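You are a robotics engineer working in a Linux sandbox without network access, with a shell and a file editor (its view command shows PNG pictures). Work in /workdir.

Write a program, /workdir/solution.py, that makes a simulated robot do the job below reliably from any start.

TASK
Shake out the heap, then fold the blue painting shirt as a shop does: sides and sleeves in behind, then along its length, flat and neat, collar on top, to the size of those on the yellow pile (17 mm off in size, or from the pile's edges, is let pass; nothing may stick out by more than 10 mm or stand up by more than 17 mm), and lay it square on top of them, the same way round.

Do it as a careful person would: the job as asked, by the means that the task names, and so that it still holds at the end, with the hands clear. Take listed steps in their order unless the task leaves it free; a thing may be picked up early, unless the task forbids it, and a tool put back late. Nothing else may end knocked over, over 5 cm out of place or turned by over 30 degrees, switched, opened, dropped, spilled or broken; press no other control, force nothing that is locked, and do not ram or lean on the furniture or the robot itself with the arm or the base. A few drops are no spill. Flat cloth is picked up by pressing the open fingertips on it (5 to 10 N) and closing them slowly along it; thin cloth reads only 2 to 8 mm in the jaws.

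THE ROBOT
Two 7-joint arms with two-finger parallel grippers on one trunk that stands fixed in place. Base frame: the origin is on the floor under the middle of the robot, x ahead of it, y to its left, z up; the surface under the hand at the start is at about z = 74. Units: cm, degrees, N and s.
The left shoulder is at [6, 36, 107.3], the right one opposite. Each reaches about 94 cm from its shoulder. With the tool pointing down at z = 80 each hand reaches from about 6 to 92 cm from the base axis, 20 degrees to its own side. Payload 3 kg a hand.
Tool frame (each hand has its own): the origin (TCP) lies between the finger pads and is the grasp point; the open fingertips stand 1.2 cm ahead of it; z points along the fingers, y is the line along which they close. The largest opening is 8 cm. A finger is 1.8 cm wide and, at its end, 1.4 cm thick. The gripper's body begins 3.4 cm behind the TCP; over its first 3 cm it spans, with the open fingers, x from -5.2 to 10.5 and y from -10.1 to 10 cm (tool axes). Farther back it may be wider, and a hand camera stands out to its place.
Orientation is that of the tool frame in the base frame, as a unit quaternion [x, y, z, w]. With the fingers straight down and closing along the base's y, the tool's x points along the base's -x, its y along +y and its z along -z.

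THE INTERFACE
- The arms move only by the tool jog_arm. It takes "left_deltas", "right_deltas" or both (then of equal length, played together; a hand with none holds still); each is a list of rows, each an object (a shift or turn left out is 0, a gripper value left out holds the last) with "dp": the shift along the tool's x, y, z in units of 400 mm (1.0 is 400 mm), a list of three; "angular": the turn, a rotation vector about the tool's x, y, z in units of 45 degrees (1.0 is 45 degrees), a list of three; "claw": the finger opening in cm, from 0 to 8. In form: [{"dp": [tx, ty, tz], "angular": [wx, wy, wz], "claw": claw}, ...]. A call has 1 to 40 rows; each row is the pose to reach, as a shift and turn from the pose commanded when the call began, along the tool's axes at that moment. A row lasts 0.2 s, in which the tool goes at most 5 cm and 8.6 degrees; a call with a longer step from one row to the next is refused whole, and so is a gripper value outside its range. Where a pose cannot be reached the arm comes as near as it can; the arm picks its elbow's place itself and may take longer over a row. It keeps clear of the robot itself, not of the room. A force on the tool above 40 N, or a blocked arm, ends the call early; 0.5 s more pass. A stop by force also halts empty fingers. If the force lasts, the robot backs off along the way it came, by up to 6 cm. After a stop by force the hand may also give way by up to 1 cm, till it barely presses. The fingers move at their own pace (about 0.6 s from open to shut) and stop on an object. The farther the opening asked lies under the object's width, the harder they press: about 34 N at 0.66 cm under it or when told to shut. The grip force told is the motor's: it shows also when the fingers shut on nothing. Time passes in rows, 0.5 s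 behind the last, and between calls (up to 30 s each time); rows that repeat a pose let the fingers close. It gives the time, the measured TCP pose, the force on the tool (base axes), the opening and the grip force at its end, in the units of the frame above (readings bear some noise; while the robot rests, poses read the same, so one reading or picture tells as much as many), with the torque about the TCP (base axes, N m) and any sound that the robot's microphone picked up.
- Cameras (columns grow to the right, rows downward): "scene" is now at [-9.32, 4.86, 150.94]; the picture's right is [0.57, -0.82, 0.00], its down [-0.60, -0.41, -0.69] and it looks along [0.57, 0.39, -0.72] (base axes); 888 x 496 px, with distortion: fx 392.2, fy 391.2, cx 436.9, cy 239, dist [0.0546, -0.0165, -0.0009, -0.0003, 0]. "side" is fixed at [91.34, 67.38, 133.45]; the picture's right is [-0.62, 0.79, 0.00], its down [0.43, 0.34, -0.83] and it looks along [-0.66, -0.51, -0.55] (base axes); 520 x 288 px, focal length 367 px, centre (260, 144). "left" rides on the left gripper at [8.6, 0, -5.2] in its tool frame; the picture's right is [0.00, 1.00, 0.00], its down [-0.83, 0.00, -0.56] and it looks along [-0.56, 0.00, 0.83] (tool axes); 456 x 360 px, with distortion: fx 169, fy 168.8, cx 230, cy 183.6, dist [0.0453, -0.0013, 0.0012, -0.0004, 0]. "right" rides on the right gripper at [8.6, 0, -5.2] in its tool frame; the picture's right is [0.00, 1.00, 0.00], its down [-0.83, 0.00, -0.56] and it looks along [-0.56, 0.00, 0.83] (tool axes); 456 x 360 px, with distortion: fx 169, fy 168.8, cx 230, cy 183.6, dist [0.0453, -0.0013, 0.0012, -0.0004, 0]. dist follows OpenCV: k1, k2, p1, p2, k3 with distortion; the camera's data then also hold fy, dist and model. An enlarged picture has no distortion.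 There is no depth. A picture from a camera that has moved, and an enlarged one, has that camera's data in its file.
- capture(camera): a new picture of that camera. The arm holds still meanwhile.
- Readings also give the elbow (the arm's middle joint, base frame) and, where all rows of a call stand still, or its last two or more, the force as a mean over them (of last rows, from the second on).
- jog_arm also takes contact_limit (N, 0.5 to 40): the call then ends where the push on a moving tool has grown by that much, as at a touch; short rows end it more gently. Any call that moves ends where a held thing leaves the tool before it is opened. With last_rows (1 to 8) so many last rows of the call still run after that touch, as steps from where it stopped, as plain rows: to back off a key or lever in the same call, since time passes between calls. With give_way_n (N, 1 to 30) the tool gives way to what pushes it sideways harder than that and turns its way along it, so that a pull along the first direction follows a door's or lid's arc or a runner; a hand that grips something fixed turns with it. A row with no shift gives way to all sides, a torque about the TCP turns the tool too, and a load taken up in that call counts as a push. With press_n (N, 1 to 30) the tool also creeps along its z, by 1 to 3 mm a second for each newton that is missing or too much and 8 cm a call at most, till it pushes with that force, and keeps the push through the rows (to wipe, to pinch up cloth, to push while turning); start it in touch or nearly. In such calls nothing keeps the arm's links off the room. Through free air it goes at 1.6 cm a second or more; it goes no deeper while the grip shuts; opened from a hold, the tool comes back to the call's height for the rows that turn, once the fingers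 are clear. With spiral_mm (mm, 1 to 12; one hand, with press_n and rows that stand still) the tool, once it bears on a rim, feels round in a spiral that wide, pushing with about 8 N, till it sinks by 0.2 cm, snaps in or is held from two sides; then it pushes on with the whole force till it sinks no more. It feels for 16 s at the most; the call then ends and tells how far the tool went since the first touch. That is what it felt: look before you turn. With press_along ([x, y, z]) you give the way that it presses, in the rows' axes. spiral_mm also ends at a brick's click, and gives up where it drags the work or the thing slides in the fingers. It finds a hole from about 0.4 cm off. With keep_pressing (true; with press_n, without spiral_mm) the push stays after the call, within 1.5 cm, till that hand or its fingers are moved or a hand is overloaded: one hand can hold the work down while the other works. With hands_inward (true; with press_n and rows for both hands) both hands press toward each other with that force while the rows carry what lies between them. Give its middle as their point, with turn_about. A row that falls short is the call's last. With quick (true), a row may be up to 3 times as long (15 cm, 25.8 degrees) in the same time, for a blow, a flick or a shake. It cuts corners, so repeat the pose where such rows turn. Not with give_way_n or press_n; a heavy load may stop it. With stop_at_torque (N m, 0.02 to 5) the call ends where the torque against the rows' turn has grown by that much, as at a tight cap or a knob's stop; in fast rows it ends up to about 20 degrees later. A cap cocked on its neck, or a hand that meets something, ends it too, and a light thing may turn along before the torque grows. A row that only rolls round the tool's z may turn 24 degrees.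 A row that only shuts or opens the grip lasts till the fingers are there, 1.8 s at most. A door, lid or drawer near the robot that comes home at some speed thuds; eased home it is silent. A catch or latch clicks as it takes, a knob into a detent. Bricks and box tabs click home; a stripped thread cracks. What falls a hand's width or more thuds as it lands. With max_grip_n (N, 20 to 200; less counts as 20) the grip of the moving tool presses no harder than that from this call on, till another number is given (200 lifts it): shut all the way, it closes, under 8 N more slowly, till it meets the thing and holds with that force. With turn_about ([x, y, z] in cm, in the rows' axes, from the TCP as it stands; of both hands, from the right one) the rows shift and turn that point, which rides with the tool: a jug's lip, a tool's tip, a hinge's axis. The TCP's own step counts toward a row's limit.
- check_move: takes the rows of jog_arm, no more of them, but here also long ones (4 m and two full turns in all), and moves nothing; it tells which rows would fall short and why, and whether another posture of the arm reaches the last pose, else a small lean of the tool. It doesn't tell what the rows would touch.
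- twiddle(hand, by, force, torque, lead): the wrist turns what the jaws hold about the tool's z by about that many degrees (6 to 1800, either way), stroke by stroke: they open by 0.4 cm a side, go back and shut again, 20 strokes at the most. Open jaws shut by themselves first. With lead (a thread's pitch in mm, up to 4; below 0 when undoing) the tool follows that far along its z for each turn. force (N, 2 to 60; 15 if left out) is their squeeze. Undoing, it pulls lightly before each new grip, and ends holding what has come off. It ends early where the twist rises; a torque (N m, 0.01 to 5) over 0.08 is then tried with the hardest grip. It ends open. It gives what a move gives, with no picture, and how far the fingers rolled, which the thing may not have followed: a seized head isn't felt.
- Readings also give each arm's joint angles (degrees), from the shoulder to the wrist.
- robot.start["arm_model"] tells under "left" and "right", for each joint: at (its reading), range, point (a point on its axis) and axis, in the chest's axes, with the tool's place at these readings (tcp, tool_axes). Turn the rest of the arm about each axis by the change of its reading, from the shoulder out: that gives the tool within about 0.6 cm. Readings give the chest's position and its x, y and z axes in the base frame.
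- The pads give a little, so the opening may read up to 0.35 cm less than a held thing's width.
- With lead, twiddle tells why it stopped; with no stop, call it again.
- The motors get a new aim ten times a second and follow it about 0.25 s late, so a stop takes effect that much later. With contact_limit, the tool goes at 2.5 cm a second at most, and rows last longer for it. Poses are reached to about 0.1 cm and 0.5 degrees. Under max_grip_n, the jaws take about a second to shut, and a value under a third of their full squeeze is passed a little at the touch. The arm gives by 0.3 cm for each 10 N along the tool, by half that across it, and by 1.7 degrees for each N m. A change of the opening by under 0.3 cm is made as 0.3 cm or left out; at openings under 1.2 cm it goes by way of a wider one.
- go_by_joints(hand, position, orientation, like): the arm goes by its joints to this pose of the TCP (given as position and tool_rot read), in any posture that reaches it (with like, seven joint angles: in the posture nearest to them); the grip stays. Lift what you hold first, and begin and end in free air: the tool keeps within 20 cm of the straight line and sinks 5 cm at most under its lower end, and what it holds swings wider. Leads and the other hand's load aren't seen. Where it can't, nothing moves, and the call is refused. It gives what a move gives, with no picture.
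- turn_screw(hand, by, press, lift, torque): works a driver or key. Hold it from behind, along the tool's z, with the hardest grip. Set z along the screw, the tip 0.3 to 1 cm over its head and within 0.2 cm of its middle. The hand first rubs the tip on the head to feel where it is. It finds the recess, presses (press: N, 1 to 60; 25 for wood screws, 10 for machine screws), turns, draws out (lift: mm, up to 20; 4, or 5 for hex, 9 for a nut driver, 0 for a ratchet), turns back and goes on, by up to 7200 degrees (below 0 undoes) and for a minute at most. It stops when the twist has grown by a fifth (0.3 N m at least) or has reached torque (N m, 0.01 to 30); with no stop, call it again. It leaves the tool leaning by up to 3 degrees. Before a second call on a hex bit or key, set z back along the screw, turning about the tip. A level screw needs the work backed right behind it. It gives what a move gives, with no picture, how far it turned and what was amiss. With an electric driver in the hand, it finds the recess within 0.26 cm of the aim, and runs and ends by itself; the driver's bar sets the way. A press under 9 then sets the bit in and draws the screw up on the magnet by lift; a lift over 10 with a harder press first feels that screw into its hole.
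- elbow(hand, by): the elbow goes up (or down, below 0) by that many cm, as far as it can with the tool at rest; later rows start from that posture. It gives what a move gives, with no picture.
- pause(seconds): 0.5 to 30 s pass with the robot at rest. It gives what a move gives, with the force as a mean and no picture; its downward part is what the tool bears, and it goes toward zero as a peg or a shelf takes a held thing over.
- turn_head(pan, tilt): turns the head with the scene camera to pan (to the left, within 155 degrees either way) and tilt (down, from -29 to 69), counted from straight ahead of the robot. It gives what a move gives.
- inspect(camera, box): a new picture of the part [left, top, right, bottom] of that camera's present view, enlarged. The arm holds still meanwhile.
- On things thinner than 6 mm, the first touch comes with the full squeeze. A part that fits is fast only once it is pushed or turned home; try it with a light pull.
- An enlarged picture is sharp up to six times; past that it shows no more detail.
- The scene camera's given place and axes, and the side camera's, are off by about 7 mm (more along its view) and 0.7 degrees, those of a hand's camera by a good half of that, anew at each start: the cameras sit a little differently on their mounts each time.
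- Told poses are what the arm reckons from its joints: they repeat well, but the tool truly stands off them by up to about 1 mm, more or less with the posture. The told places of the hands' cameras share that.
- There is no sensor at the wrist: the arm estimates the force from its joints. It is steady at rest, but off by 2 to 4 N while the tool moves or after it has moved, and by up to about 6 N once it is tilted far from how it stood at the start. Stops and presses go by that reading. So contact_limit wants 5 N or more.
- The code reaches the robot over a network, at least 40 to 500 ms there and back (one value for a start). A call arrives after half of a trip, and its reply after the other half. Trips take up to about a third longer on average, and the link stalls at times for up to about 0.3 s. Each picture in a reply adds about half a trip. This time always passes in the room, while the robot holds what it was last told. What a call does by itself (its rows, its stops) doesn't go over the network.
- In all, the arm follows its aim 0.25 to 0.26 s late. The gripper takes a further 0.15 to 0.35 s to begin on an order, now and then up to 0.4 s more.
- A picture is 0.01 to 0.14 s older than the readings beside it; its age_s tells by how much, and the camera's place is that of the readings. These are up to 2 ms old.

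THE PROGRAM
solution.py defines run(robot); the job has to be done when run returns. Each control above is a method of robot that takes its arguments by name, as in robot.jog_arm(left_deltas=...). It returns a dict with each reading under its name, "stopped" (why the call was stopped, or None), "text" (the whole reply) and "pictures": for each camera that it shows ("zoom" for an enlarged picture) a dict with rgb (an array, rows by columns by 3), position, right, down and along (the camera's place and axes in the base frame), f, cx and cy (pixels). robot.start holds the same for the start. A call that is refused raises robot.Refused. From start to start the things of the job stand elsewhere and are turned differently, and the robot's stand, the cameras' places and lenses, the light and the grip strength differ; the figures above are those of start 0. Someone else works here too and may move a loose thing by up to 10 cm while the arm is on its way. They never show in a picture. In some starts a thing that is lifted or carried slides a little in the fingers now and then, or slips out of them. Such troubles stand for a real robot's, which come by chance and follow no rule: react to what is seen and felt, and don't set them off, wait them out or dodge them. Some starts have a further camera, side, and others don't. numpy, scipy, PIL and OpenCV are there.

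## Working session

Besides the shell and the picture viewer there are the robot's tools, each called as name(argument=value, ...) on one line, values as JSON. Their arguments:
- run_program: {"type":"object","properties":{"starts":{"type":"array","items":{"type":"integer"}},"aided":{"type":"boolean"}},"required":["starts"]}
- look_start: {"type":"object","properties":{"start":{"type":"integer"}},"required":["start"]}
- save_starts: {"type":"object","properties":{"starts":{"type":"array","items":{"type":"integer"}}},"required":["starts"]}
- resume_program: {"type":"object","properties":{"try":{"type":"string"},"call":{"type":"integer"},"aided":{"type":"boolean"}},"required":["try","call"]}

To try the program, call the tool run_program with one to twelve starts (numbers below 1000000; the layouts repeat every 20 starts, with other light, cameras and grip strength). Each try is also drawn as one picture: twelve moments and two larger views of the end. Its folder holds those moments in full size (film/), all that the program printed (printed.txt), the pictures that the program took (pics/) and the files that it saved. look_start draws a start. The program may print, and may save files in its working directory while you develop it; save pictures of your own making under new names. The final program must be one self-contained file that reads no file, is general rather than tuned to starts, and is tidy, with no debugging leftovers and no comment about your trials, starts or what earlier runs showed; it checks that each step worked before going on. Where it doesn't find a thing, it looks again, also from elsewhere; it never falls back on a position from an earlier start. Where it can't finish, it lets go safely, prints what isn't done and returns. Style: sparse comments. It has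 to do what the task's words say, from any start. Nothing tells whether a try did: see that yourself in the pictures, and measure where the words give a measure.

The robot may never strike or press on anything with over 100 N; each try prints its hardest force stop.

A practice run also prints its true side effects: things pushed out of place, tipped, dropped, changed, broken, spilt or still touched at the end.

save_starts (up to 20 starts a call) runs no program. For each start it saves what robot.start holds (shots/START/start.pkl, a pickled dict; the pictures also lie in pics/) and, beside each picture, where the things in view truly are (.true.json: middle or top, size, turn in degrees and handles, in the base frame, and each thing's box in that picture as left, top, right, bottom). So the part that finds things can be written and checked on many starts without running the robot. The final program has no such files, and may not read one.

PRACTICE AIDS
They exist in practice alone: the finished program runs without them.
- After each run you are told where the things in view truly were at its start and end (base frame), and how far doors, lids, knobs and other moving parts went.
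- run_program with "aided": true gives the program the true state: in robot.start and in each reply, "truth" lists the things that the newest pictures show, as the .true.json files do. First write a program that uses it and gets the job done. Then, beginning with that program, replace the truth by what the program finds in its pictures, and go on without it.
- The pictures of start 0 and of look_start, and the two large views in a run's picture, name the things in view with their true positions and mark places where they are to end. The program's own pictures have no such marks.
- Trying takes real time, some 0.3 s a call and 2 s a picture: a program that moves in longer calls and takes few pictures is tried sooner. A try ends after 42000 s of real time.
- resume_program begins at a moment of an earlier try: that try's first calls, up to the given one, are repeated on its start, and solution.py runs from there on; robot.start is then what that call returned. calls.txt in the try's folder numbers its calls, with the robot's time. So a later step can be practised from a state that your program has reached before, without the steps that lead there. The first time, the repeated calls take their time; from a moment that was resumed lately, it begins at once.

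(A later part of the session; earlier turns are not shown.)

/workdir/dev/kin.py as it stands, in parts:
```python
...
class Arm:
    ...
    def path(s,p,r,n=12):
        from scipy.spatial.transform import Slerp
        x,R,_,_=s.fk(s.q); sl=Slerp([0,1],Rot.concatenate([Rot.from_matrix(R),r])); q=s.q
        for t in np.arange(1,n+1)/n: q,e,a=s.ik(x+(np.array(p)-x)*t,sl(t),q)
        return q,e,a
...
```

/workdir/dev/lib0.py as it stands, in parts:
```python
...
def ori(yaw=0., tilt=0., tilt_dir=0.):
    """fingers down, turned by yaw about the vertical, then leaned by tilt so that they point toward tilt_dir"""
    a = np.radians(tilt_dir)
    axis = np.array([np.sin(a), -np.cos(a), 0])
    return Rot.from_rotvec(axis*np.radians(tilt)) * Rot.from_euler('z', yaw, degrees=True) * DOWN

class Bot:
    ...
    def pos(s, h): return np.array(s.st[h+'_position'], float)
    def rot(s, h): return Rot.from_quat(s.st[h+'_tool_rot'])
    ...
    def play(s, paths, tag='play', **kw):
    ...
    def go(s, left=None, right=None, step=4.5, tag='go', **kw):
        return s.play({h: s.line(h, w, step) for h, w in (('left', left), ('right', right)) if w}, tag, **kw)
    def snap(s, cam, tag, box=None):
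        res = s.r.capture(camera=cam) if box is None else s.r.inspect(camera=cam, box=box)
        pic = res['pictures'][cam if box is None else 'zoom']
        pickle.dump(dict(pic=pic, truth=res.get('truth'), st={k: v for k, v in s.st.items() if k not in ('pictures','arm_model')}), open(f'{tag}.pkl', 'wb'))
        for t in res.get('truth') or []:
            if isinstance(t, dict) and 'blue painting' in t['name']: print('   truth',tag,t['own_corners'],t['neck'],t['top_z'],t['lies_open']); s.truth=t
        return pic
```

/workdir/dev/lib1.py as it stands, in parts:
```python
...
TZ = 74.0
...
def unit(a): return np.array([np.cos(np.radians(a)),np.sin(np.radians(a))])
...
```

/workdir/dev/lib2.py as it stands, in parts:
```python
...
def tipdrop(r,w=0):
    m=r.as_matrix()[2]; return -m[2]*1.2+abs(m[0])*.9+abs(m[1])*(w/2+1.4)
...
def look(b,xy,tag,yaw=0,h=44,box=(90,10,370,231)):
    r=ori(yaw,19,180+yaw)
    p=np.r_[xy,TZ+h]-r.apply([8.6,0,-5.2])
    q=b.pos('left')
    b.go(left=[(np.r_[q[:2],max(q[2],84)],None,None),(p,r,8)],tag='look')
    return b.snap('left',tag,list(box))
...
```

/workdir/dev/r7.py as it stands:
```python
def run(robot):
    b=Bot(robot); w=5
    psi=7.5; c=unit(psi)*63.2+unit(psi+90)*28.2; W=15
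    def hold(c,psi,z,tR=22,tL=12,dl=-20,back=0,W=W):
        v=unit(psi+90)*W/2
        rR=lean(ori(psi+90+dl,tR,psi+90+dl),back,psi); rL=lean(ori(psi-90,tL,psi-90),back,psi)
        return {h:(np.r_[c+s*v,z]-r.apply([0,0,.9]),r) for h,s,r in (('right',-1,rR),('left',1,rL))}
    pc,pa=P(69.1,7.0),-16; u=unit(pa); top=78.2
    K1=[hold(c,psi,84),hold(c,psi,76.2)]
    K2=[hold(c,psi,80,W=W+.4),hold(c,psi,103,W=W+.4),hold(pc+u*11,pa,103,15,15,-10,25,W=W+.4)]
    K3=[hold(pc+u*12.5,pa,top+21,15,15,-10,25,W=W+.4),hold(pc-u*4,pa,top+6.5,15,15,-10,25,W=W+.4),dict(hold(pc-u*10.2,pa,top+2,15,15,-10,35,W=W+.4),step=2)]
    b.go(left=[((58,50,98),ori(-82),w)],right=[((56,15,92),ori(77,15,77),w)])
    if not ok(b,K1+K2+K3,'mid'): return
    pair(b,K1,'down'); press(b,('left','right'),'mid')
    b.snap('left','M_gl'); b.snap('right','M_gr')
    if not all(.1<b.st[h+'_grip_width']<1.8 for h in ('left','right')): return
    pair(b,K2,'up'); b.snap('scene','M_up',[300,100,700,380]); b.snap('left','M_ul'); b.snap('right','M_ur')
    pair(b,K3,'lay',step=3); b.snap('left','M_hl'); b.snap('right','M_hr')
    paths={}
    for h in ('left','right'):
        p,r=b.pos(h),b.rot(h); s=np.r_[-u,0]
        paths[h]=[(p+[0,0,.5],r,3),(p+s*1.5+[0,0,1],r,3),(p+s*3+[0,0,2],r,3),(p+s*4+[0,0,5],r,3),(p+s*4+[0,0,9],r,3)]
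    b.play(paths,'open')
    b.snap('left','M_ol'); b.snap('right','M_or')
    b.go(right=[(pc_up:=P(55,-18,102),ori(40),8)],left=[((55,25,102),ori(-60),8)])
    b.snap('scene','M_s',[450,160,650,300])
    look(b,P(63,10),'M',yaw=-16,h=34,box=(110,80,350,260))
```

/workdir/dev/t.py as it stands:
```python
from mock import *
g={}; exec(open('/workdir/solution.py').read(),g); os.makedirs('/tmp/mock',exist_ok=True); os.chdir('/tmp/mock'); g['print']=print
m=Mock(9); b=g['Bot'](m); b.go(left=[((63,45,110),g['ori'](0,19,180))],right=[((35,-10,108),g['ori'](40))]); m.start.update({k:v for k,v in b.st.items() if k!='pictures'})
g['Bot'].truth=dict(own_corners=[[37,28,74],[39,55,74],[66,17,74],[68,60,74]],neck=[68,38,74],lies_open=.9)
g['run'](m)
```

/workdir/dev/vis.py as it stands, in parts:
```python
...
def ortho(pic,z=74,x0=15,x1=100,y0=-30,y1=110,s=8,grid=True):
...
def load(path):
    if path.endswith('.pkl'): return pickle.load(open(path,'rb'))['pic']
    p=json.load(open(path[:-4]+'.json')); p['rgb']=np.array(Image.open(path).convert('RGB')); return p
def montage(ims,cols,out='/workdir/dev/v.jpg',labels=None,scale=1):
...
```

```bash
cd /workdir; cut -c1-220 runs/012*/log.txt; cat runs/012*/calls.txt | tail -9; cd dev; python -c "
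from vis import *
d='../runs/012_start9/'
ims=[load(d+f'M_{k}.pkl')['rgb'] for k in 'gl gr'.split()]
montage(ims,2,scale=1.5)"
```

```text
[go] t=165.1 real=6 stop=None l:[58.  50.1 97.9] F[-1.1, 1.2, -0.4] w4.95 r:[56.  15.1 92. ] F[-0.8, -0.7, 0.1] w4.99
      q [-18.6, 5.1, 3.5, 126.7, -0.3, 48.4, -96.9] [5.1, 44.0, 46.3, 97.0, -32.9, 40.9, -14.7]
OK? mid every row is in reach
[down] t=167.2 real=15 stop=None l:[57.9 43.8 77.1] F[-1.9, 1.7, -0.4] w4.95 r:[60.  28.5 77.1] F[-1.0, -0.2, 0.5] w4.99
      q [-20.1, 29.8, 10.0, 129.4, 17.8, 23.2, -110.3] [30.1, 79.7, 37.3, 49.9, -33.7, 40.1, -21.4]
[mid shut] t=170.8 real=87 stop=None l:[57.9 43.8 75.6] F[-2.7, 1.1, 4.8] w0.0 r:[60.  28.7 75.9] F[-1.2, -2.2, 6.3] w0.0
      q [-20.2, 32.2, 10.1, 128.5, 17.6, 21.8, -110.6] [31.5, 82.4, 37.1, 46.0, -33.2, 40.5, -22.6]
   truth M_gl [[39.7, 25.1, 74.2], [39.0, 39.0, 74.2], [71.4, 36.0, 75.3], [70.8, 37.9, 74.1]] [80.3, 39.3, 74.4] 76.9 0.58
   truth M_gr [[39.7, 25.1, 74.2], [38.9, 39.0, 74.2], [71.4, 36.0, 75.3], [70.8, 37.9, 74.1]] [80.3, 39.3, 74.4] 76.9 0.58
113 162.1 s inspect
114 162.2 s check_move
115 165.1 s jog_arm
116 165.2 s check_move
117 165.3 s check_move
118 167.2 s jog_arm
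119 170.8 s jog_arm
120 170.9 s capture
121 171.0 s capture
```

View /workdir/dev/v.jpg

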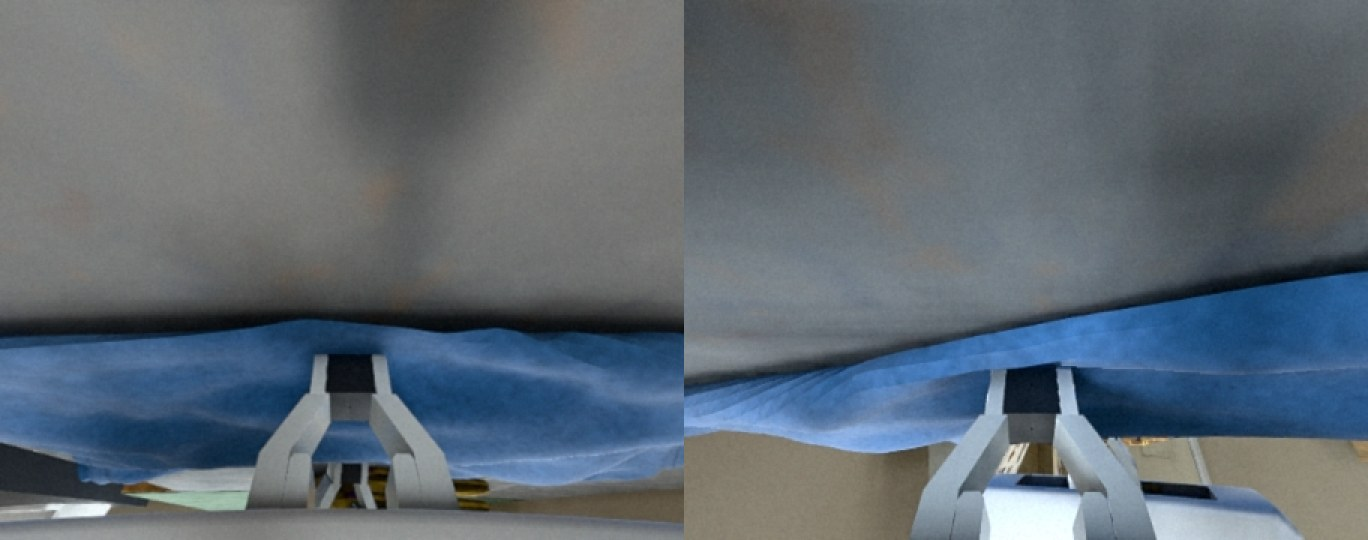

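```bash
cd /workdir/dev; cat > r8.py <<'E'
def trial(b,tag,s,u,yaw,tilt,w,force,n):
    psi=7.5; c=unit(psi)*s+unit(psi+90)*(28.2+u); r=ori(yaw,tilt,yaw)
    p=np.r_[c-r.apply([0,0,.9])[:2],TZ+.5+tipdrop(r,w)]
    b.go(left=[(p+[0,0,6],r,w),(p+[0,0,.3],r,w)])
    along=r.inv().apply([0,0,-1]).tolist(); h=(b.pos('left'),b.rot('left'))
    b.play({'left':[(*h,None)]*2+[(*h,c) for c in np.linspace(w,1.2,n+1)[1:]]+[(*h,0)]},tag,press_n=force,press_along=along)
    b.snap('left',tag+'g'); p=b.pos('left')
    if b.st['left_grip_width']>.05:
        b.go(left=[(p+[0,0,4],None,None)]); b.snap('left',tag+'u')
        b.go(left=[(p+[0,0,1],None,None)]); b.go(left=[(None,None,4),(p+[0,0,7],None,None)])
    else: b.go(left=[(p+[0,0,6],None,4)])
def run(robot):
    b=Bot(robot)
    trial(b,'a',63.2,7.5,-82.5,0,5,7,10)
    trial(b,'b',63.2,-7.5,-82.5,0,8,10,14)
    trial(b,'c',50,7.5,-82.5,15,8,7,14)
    trial(b,'d',50,-8.5,-40,0,6,7,8)
    look(b,(59,36),'B',h=42)
E
cat lib0.py lib1.py lib2.py lib3.py r8.py > ../solution.py; python t.py | grep -c '!!!'
```

```text
0
```

resume_program(try="011_start9", call=113, aided=true)

```text
start 9: the program ran to its end; ended at 224 s after 30 calls; force stops 0; side effects: none; picture: runs/013_start9/film.png
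truly, at the start (base frame, cm): blue painting shirt middle [56.6, 37.8, 77.0], its own corners (two of the hem, then the upper outer ends) [[63.7, 38.6, 74.2], [58.2, 37.9, 74.1], [53.0, 47.9, 74.1], [62.6, 30.2, 74.1]], the middle of its top edge [48.0, 40.4, 74.4], 20% lying open; folded yellow painting shirt middle [68.7, 7.2, 77.1], turned -106.0 degrees
truly, at the end (base frame, cm): blue painting shirt middle [59.7, 35.0, 75.0], its own corners (two of the hem, then the upper outer ends) [[45.4, 27.1, 74.2], [42.5, 38.5, 74.1], [68.8, 35.3, 75.4], [68.9, 36.9, 74.1]], the middle of its top edge [77.5, 37.6, 74.3], 52% lying open; orange paint pan middle [54.0, -19.5, 74.7], turned -89.0 degrees; teal paint pan middle [60.5, -19.5, 74.7], turned -86.0 degrees; brown paint pan middle [67.0, -19.5, 74.7], turned -92.0 degrees; beige paint pan middle [54.0, -24.7, 74.7], turned -87.0 degrees; folded yellow painting shirt middle [69.1, 7.0, 77.1], turned -106.0 degrees; pink paint pan middle [60.5, -24.7, 74.7], turned -93.0 degrees; yellow paint pan middle [67.0, -24.7, 74.7], turned -90.0 degrees; folded yellow painting shirt middle [69.9, 7.1, 75.0], turned -109.0 degrees; purple paint pan middle [73.5, -19.5, 74.7], turned -89.0 degrees; blue paint pan middle [54.0, -29.9, 74.7], turned -94.0 degrees; grey paint pan middle [60.5, -29.9, 74.7], turned -91.0 degrees; green paint pan middle [73.5, -24.7, 74.7], turned -87.0 degrees; black paint pan middle [67.0, -29.9, 74.7], turned -88.0 degrees; red paint pan middle [73.5, -29.9, 74.7], turned -94.0 degrees
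```

```bash
cd /workdir; grep -v '  q ' runs/013*/log.txt | cut -c1-150; cd dev; python -c "
from vis import *
import os
d='../runs/013_start9/'
n=[k+e for k in 'abcd' for e in 'gu' if os.path.exists(d+k+e+'.pkl')]
ims=[load(d+f'{k}.pkl')['rgb'] for k in n]+[cv2.resize(ortho(load(d+'B.pkl'),74.4,30,90,5,75),(420,360))]
montage(ims,3,labels=n+['end'])"
```

```text
[go] t=166.0 real=20 stop=None l:[57.9 43.8 75.9] F[0.4, 0.8, 1.1] w4.95 r:[55.3 -8.  99.9] F[-0.5, -0.8, 0.8] w8.0
[a] t=176.2 real=184 stop=None l:[58.  43.8 75.5] F[0.3, 2.1, 7.1] w0.4 r:[55.2 -8.  99.9] F[-1.0, -0.2, 0.9] w8.0
   truth ag [[39.6, 25.1, 74.2], [40.1, 40.4, 74.2], [70.7, 36.5, 75.4], [70.4, 38.2, 74.1]] [78.6, 41.0, 74.3] 77.0 0.56
[go] t=177.1 real=198 stop=None l:[57.8 43.8 79.2] F[-0.9, 1.5, 0.4] w0.39 r:[55.3 -8.  99.9] F[-1.3, -0.4, 1.4] w8.0
   truth au [[39.6, 25.1, 74.2], [40.1, 40.4, 74.2], [70.7, 36.5, 75.4], [70.3, 38.2, 74.1]] [78.6, 41.1, 74.3] 79.2 0.56
[go] t=178.0 real=213 stop=None l:[58.  43.7 76.6] F[-1.5, 0.1, 0.7] w0.39 r:[55.2 -8.  99.9] F[-1.7, -1.2, 0.9] w8.0
[go] t=179.6 real=234 stop=None l:[57.9 43.7 82.3] F[0.4, 0.7, 0.3] w3.99 r:[55.3 -8.  99.9] F[-2.0, -0.4, 0.3] w8.0
[go] t=181.5 real=245 stop=None l:[60.  28.8 76. ] F[-0.3, 1.2, 0.4] w8.0 r:[55.3 -8.  99.9] F[-0.7, -0.2, 0.2] w8.0
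[b] t=190.7 real=432 stop=None l:[60.1 28.8 75.7] F[-0.5, -0.1, 10.2] w0.78 r:[55.2 -8.  99.9] F[-1.3, -0.5, 0.7] w8.0
   truth bg [[43.5, 24.3, 74.2], [40.3, 39.2, 74.2], [68.8, 35.3, 75.3], [69.1, 37.0, 74.1]] [77.4, 37.7, 74.3] 77.9 0.51
[go] t=191.7 real=452 stop=None l:[60.  28.9 79.3] F[-0.5, 0.4, 0.0] w0.75 r:[55.2 -8.  99.9] F[-0.6, -0.8, 0.0] w8.0
   truth bu [[43.6, 24.3, 74.2], [40.3, 39.2, 74.2], [68.5, 35.2, 75.4], [68.8, 36.8, 74.1]] [77.1, 37.2, 74.3] 81.3 0.51
[go] t=192.6 real=466 stop=None l:[60.1 28.8 76.7] F[-0.8, 0.2, 1.2] w0.75 r:[55.2 -8.  99.9] F[-0.4, -1.2, 0.1] w8.0
[go] t=194.2 real=484 stop=None l:[60.1 28.9 82.7] F[-1.5, 0.0, 0.6] w4.05 r:[55.3 -8.  99.9] F[0.0, 0.1, -0.3] w8.0
[go] t=196.3 real=493 stop=None l:[44.9 42.2 76.1] F[-2.4, 0.1, -0.1] w8.0 r:[55.2 -8.  99.9] F[-0.7, 0.5, -1.0] w8.0
[c] t=203.9 real=599 stop=None l:[45.  42.2 75.7] F[-0.3, 0.9, 5.9] w0.46 r:[55.2 -8.  99.9] F[-0.3, 0.5, -0.7] w8.0
   truth cg [[43.2, 24.3, 74.2], [43.0, 40.0, 74.1], [68.8, 35.3, 75.4], [68.9, 36.9, 74.1]] [77.5, 37.6, 74.3] 78.0 0.5
[go] t=204.8 real=618 stop=None l:[44.8 42.1 79.3] F[-1.0, 0.4, -0.8] w0.46 r:[55.2 -8.  99.9] F[-1.2, 0.3, 0.0] w8.0
   truth cu [[43.1, 24.4, 74.2], [44.7, 40.2, 75.8], [68.8, 35.3, 75.4], [68.9, 36.9, 74.1]] [77.5, 37.7, 74.3] 81.1 0.5
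[go] t=205.7 real=632 stop=None l:[45.  42.2 76.8] F[-0.8, -1.3, 0.7] w0.46 r:[55.2 -8.  99.9] F[-1.2, 0.4, -0.2] w8.0
[go] t=207.5 real=647 stop=None l:[45.  42.2 82.6] F[-3.0, 1.2, -0.1] w3.96 r:[55.2 -8.  99.9] F[-1.3, 0.2, -0.2] w8.0
[go] t=209.8 real=656 stop=None l:[47.  26.1 76. ] F[-1.0, 2.4, -0.7] w5.96 r:[55.3 -8.  99.9] F[-0.3, 0.6, -0.4] w8.0
[d] t=217.6 real=773 stop=None l:[47.1 26.  75.7] F[-0.8, 1.6, 6.8] w0.61 r:[55.2 -8.  99.9] F[-0.9, 0.0, -0.2] w8.0
   truth dg [[44.7, 26.0, 74.1], [43.3, 39.0, 74.1], [68.8, 35.3, 75.4], [68.9, 36.9, 74.1]] [77.5, 37.6, 74.3] 78.0 0.5
[go] t=218.5 real=791 stop=None l:[47.  26.2 79.3] F[-0.8, 2.0, -0.3] w0.61 r:[55.3 -8.  99.9] F[-0.4, -1.3, -0.1] w8.0
   truth du [[45.3, 27.0, 75.8], [42.5, 38.5, 74.1], [68.8, 35.3, 75.4], [68.9, 36.9, 74.1]] [77.5, 37.6, 74.3] 80.0 0.51
[go] t=219.4 real=811 stop=None l:[47.1 25.9 76.7] F[-0.3, 1.2, 0.1] w0.61 r:[55.2 -8.  99.9] F[-0.4, -1.0, 0.6] w8.0
[go] t=221.0 real=830 stop=None l:[47.  26.1 82.7] F[-0.3, -0.2, -0.3] w4.0 r:[55.3 -8.  99.9] F[-0.4, 0.2, 0.7] w8.0
[look] t=223.5 real=835 stop=None l:[ 65.3  36.1 108.2] F[-2.0, 0.0, 0.7] w8.0 r:[55.3 -8.  99.9] F[-1.9, 0.3, 0.3] w8.0
   truth B [[45.4, 27.1, 74.2], [42.5, 38.5, 74.1], [68.8, 35.3, 75.4], [68.9, 36.9, 74.1]] [77.5, 37.6, 74.3] 77.8 0.52
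```

View /workdir/dev/v.jpg

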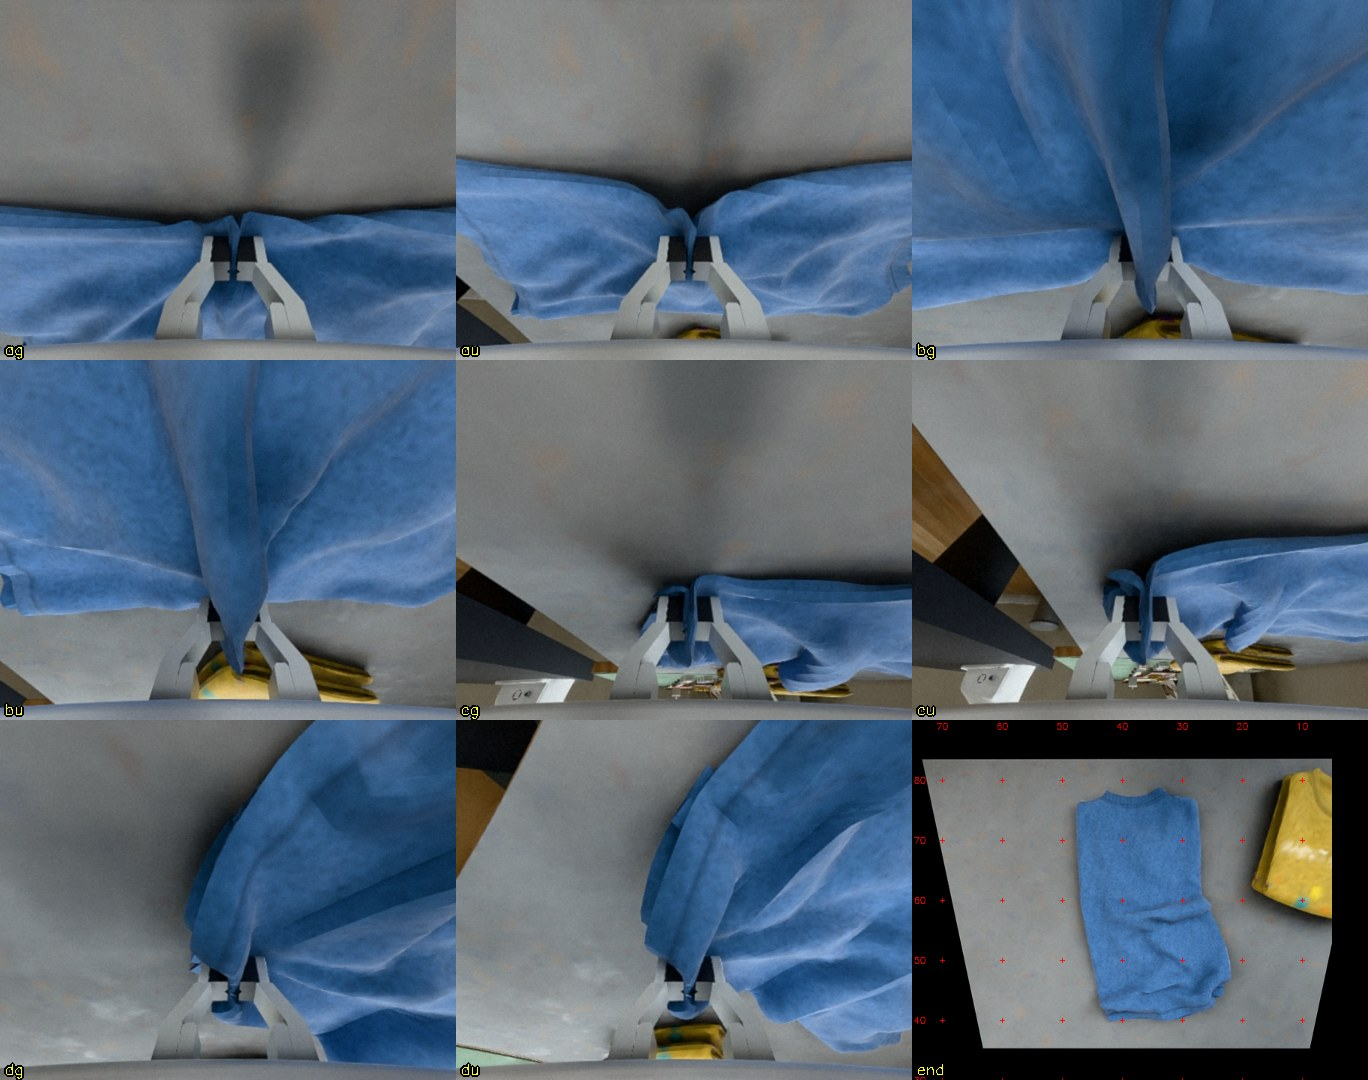

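```bash
cd /workdir/dev; cat >> lib3.py <<'E'
def press(b,hands,tag,force=9,w=4):
    along=b.rot(hands[0]).inv().apply([0,0,-1]).tolist()
    ramp=list(np.arange(w-.5,1.19,-.5))+[0]
    b.play({h:[(b.pos(h),b.rot(h),c) for c in [None]*2+ramp] for h in hands},tag+' shut',press_n=force,press_along=along)
E
sed -i "s/b=Bot(robot); w=5/b=Bot(robot); w=7.2/; s/press(b,('left','right'),'mid')/press(b,('left','right'),'mid',10,w)/; s/hold(c,psi,76.2)/hold(c,psi,75.6)/; s/pc-u\*10.2/pc-u*9/; s/pc-u\*4,pa/pc-u*3,pa/;s/tL=12,dl/tL=8,dl/" r7.py; cat lib0.py lib1.py lib2.py lib3.py r7.py > ../solution.py; python t.py | grep -c '!!!'
```

```text
0
```

resume_program(try="011_start9", call=113, aided=true)

```text
start 9: the program ran to its end; ended at 194 s after 26 calls; force stops 0; side effects: none; picture: runs/014_start9/film.png
truly, at the start (base frame, cm): blue painting shirt middle [56.6, 37.8, 77.0], its own corners (two of the hem, then the upper outer ends) [[63.7, 38.6, 74.2], [58.2, 37.9, 74.1], [53.0, 47.9, 74.1], [62.6, 30.2, 74.1]], the middle of its top edge [48.0, 40.4, 74.4], 20% lying open; folded yellow painting shirt middle [68.7, 7.2, 77.1], turned -106.0 degrees
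truly, at the end (base frame, cm): blue painting shirt middle [67.5, 6.3, 79.2], its own corners (two of the hem, then the upper outer ends) [[71.2, -6.7, 74.2], [78.2, 12.1, 78.5], [74.1, 6.4, 79.1], [71.3, 4.2, 80.4]], the middle of its top edge [78.8, 4.5, 78.7], 34% lying open; folded yellow painting shirt middle [69.1, 7.0, 77.1], turned -106.0 degrees; folded yellow painting shirt middle [69.9, 7.1, 75.0], turned -109.0 degrees; orange paint pan middle [54.0, -19.5, 74.7], turned -89.0 degrees; teal paint pan middle [60.5, -19.5, 74.7], turned -86.0 degrees; beige paint pan middle [54.0, -24.7, 74.7], turned -87.0 degrees; pink paint pan middle [60.5, -24.7, 74.7], turned -93.0 degrees; blue paint pan middle [54.0, -29.9, 74.7], turned -94.0 degrees; brown paint pan middle [67.0, -19.5, 74.7], turned -92.0 degrees; grey paint pan middle [60.5, -29.9, 74.7], turned -91.0 degrees; yellow paint pan middle [67.0, -24.7, 74.7], turned -90.0 degrees; black paint pan middle [67.0, -29.9, 74.7], turned -88.0 degrees; purple paint pan middle [73.5, -19.5, 74.7], turned -89.0 degrees; green paint pan middle [73.5, -24.7, 74.7], turned -87.0 degrees; red paint pan middle [73.5, -29.9, 74.7], turned -94.0 degrees; keeper bar middle [54.0, -47.5, 75.3], turned -90.0 degrees
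```

```bash
cd /workdir; grep -v '  q ' runs/014*/log.txt | cut -c1-150; cd dev; python -c "
from vis import *
import os
d='../runs/014_start9/'
n='gl gr ul ur hl hr ol or'.split()
ims=[load(d+f'M_{k}.pkl')['rgb'] for k in n]+[cv2.resize(load(d+'M_up.pkl')['rgb'],(456,320)),cv2.resize(load(d+'M_s.pkl')['rgb'],(456,320)),cv2.resize(load(d+'M.pkl')['rgb'],(456,342)),ortho(load(d+'M.pkl'),79,50,86,-15,30,10)]
montage(ims,3,labels=n+['up','s','M','o'])"
```

```text
[go] t=165.1 real=9 stop=None l:[58.  50.1 97.9] F[-1.6, 1.2, 1.0] w7.15 r:[56.1 15.  92.1] F[-1.1, -0.9, -0.2] w7.2
OK? mid every row is in reach
[down] t=167.4 real=59 stop=None l:[57.9 43.8 76.5] F[-2.0, 2.0, 0.2] w7.15 r:[59.8 28.5 76.4] F[-1.0, -0.3, 0.9] w7.2
[mid shut] t=176.6 real=635 stop=None l:[58.  43.8 75.6] F[-1.6, 1.6, 9.9] w0.43 r:[60.  28.9 75.8] F[-0.7, -1.0, 9.9] w0.7
   truth M_gl [[42.7, 25.1, 74.2], [41.6, 39.7, 74.2], [69.0, 36.2, 75.3], [68.5, 38.2, 74.1]] [77.2, 39.2, 74.3] 77.6 0.5
   truth M_gr [[42.7, 25.1, 74.2], [41.6, 39.7, 74.2], [69.0, 36.2, 75.3], [68.5, 38.2, 74.1]] [77.2, 39.2, 74.3] 77.6 0.5
[up] t=181.9 real=965 stop=None l:[ 81.3  12.1 103.5] F[-1.2, -1.0, -1.3] w0.4 r:[ 77.2  -3.3 103.1] F[-1.8, 0.7, 0.7] w0.7
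   truth M_up [[75.3, -7.0, 84.3], [79.7, 12.3, 84.5], [81.5, 4.9, 89.2], [78.4, 2.6, 89.2]] [82.5, 4.0, 84.0] 104.8 0.13
   truth M_ul [[75.2, -7.1, 84.4], [79.2, 12.6, 84.7], [81.3, 5.1, 89.3], [78.2, 2.7, 89.2]] [82.4, 4.2, 84.1] 104.9 0.13
   truth M_ur [[76.2, -7.4, 84.4], [79.8, 12.4, 84.6], [81.8, 5.0, 89.3], [78.7, 2.6, 89.2]] [83.3, 3.9, 84.1] 104.9 0.13
[lay] t=186.6 real=1241 stop=None l:[62.1 17.2 81. ] F[-0.8, -0.9, 0.1] w0.4 r:[57.8  1.8 80.8] F[0.0, 0.6, 2.5] w0.7
   truth M_hl [[70.7, -7.7, 74.8], [78.2, 12.2, 78.5], [74.1, 6.5, 79.3], [71.3, 4.3, 80.4]] [78.8, 4.7, 78.7] 82.5 0.32
   truth M_hr [[70.7, -7.7, 74.8], [78.2, 12.2, 78.5], [74.1, 6.5, 79.3], [71.3, 4.3, 80.4]] [78.8, 4.7, 78.7] 82.5 0.32
[open] t=189.3 real=1324 stop=None l:[58.4 18.2 89.9] F[-0.8, 0.7, 1.2] w3.01 r:[54.   2.9 89.8] F[-1.1, 0.3, 1.2] w3.0
   truth M_ol [[71.2, -6.7, 74.2], [78.2, 12.1, 78.5], [74.1, 6.4, 79.1], [71.3, 4.2, 80.4]] [78.8, 4.5, 78.7] 81.7 0.34
   truth M_or [[71.2, -6.7, 74.2], [78.2, 12.1, 78.5], [74.1, 6.4, 79.1], [71.3, 4.2, 80.4]] [78.8, 4.5, 78.7] 81.7 0.34
[go] t=191.9 real=1335 stop=None l:[ 55.  25. 102.] F[-2.1, 0.0, 0.7] w8.0 r:[ 54.9 -17.9 102. ] F[-0.1, 0.3, 0.2] w8.0
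   truth M_s [[71.2, -6.7, 74.2], [78.2, 12.1, 78.5], [74.1, 6.4, 79.1], [71.3, 4.2, 80.4]] [78.8, 4.5, 78.7] 81.7 0.34
[look] t=194.2 real=1348 stop=None l:[ 69.1   8.  100.1] F[-2.7, -0.1, 0.9] w8.0 r:[ 54.9 -18.  102. ] F[0.0, 0.7, -0.4] w8.0
   truth M [[71.2, -6.7, 74.2], [78.2, 12.1, 78.5], [74.1, 6.4, 79.1], [71.3, 4.2, 80.4]] [78.8, 4.5, 78.7] 81.7 0.34
```

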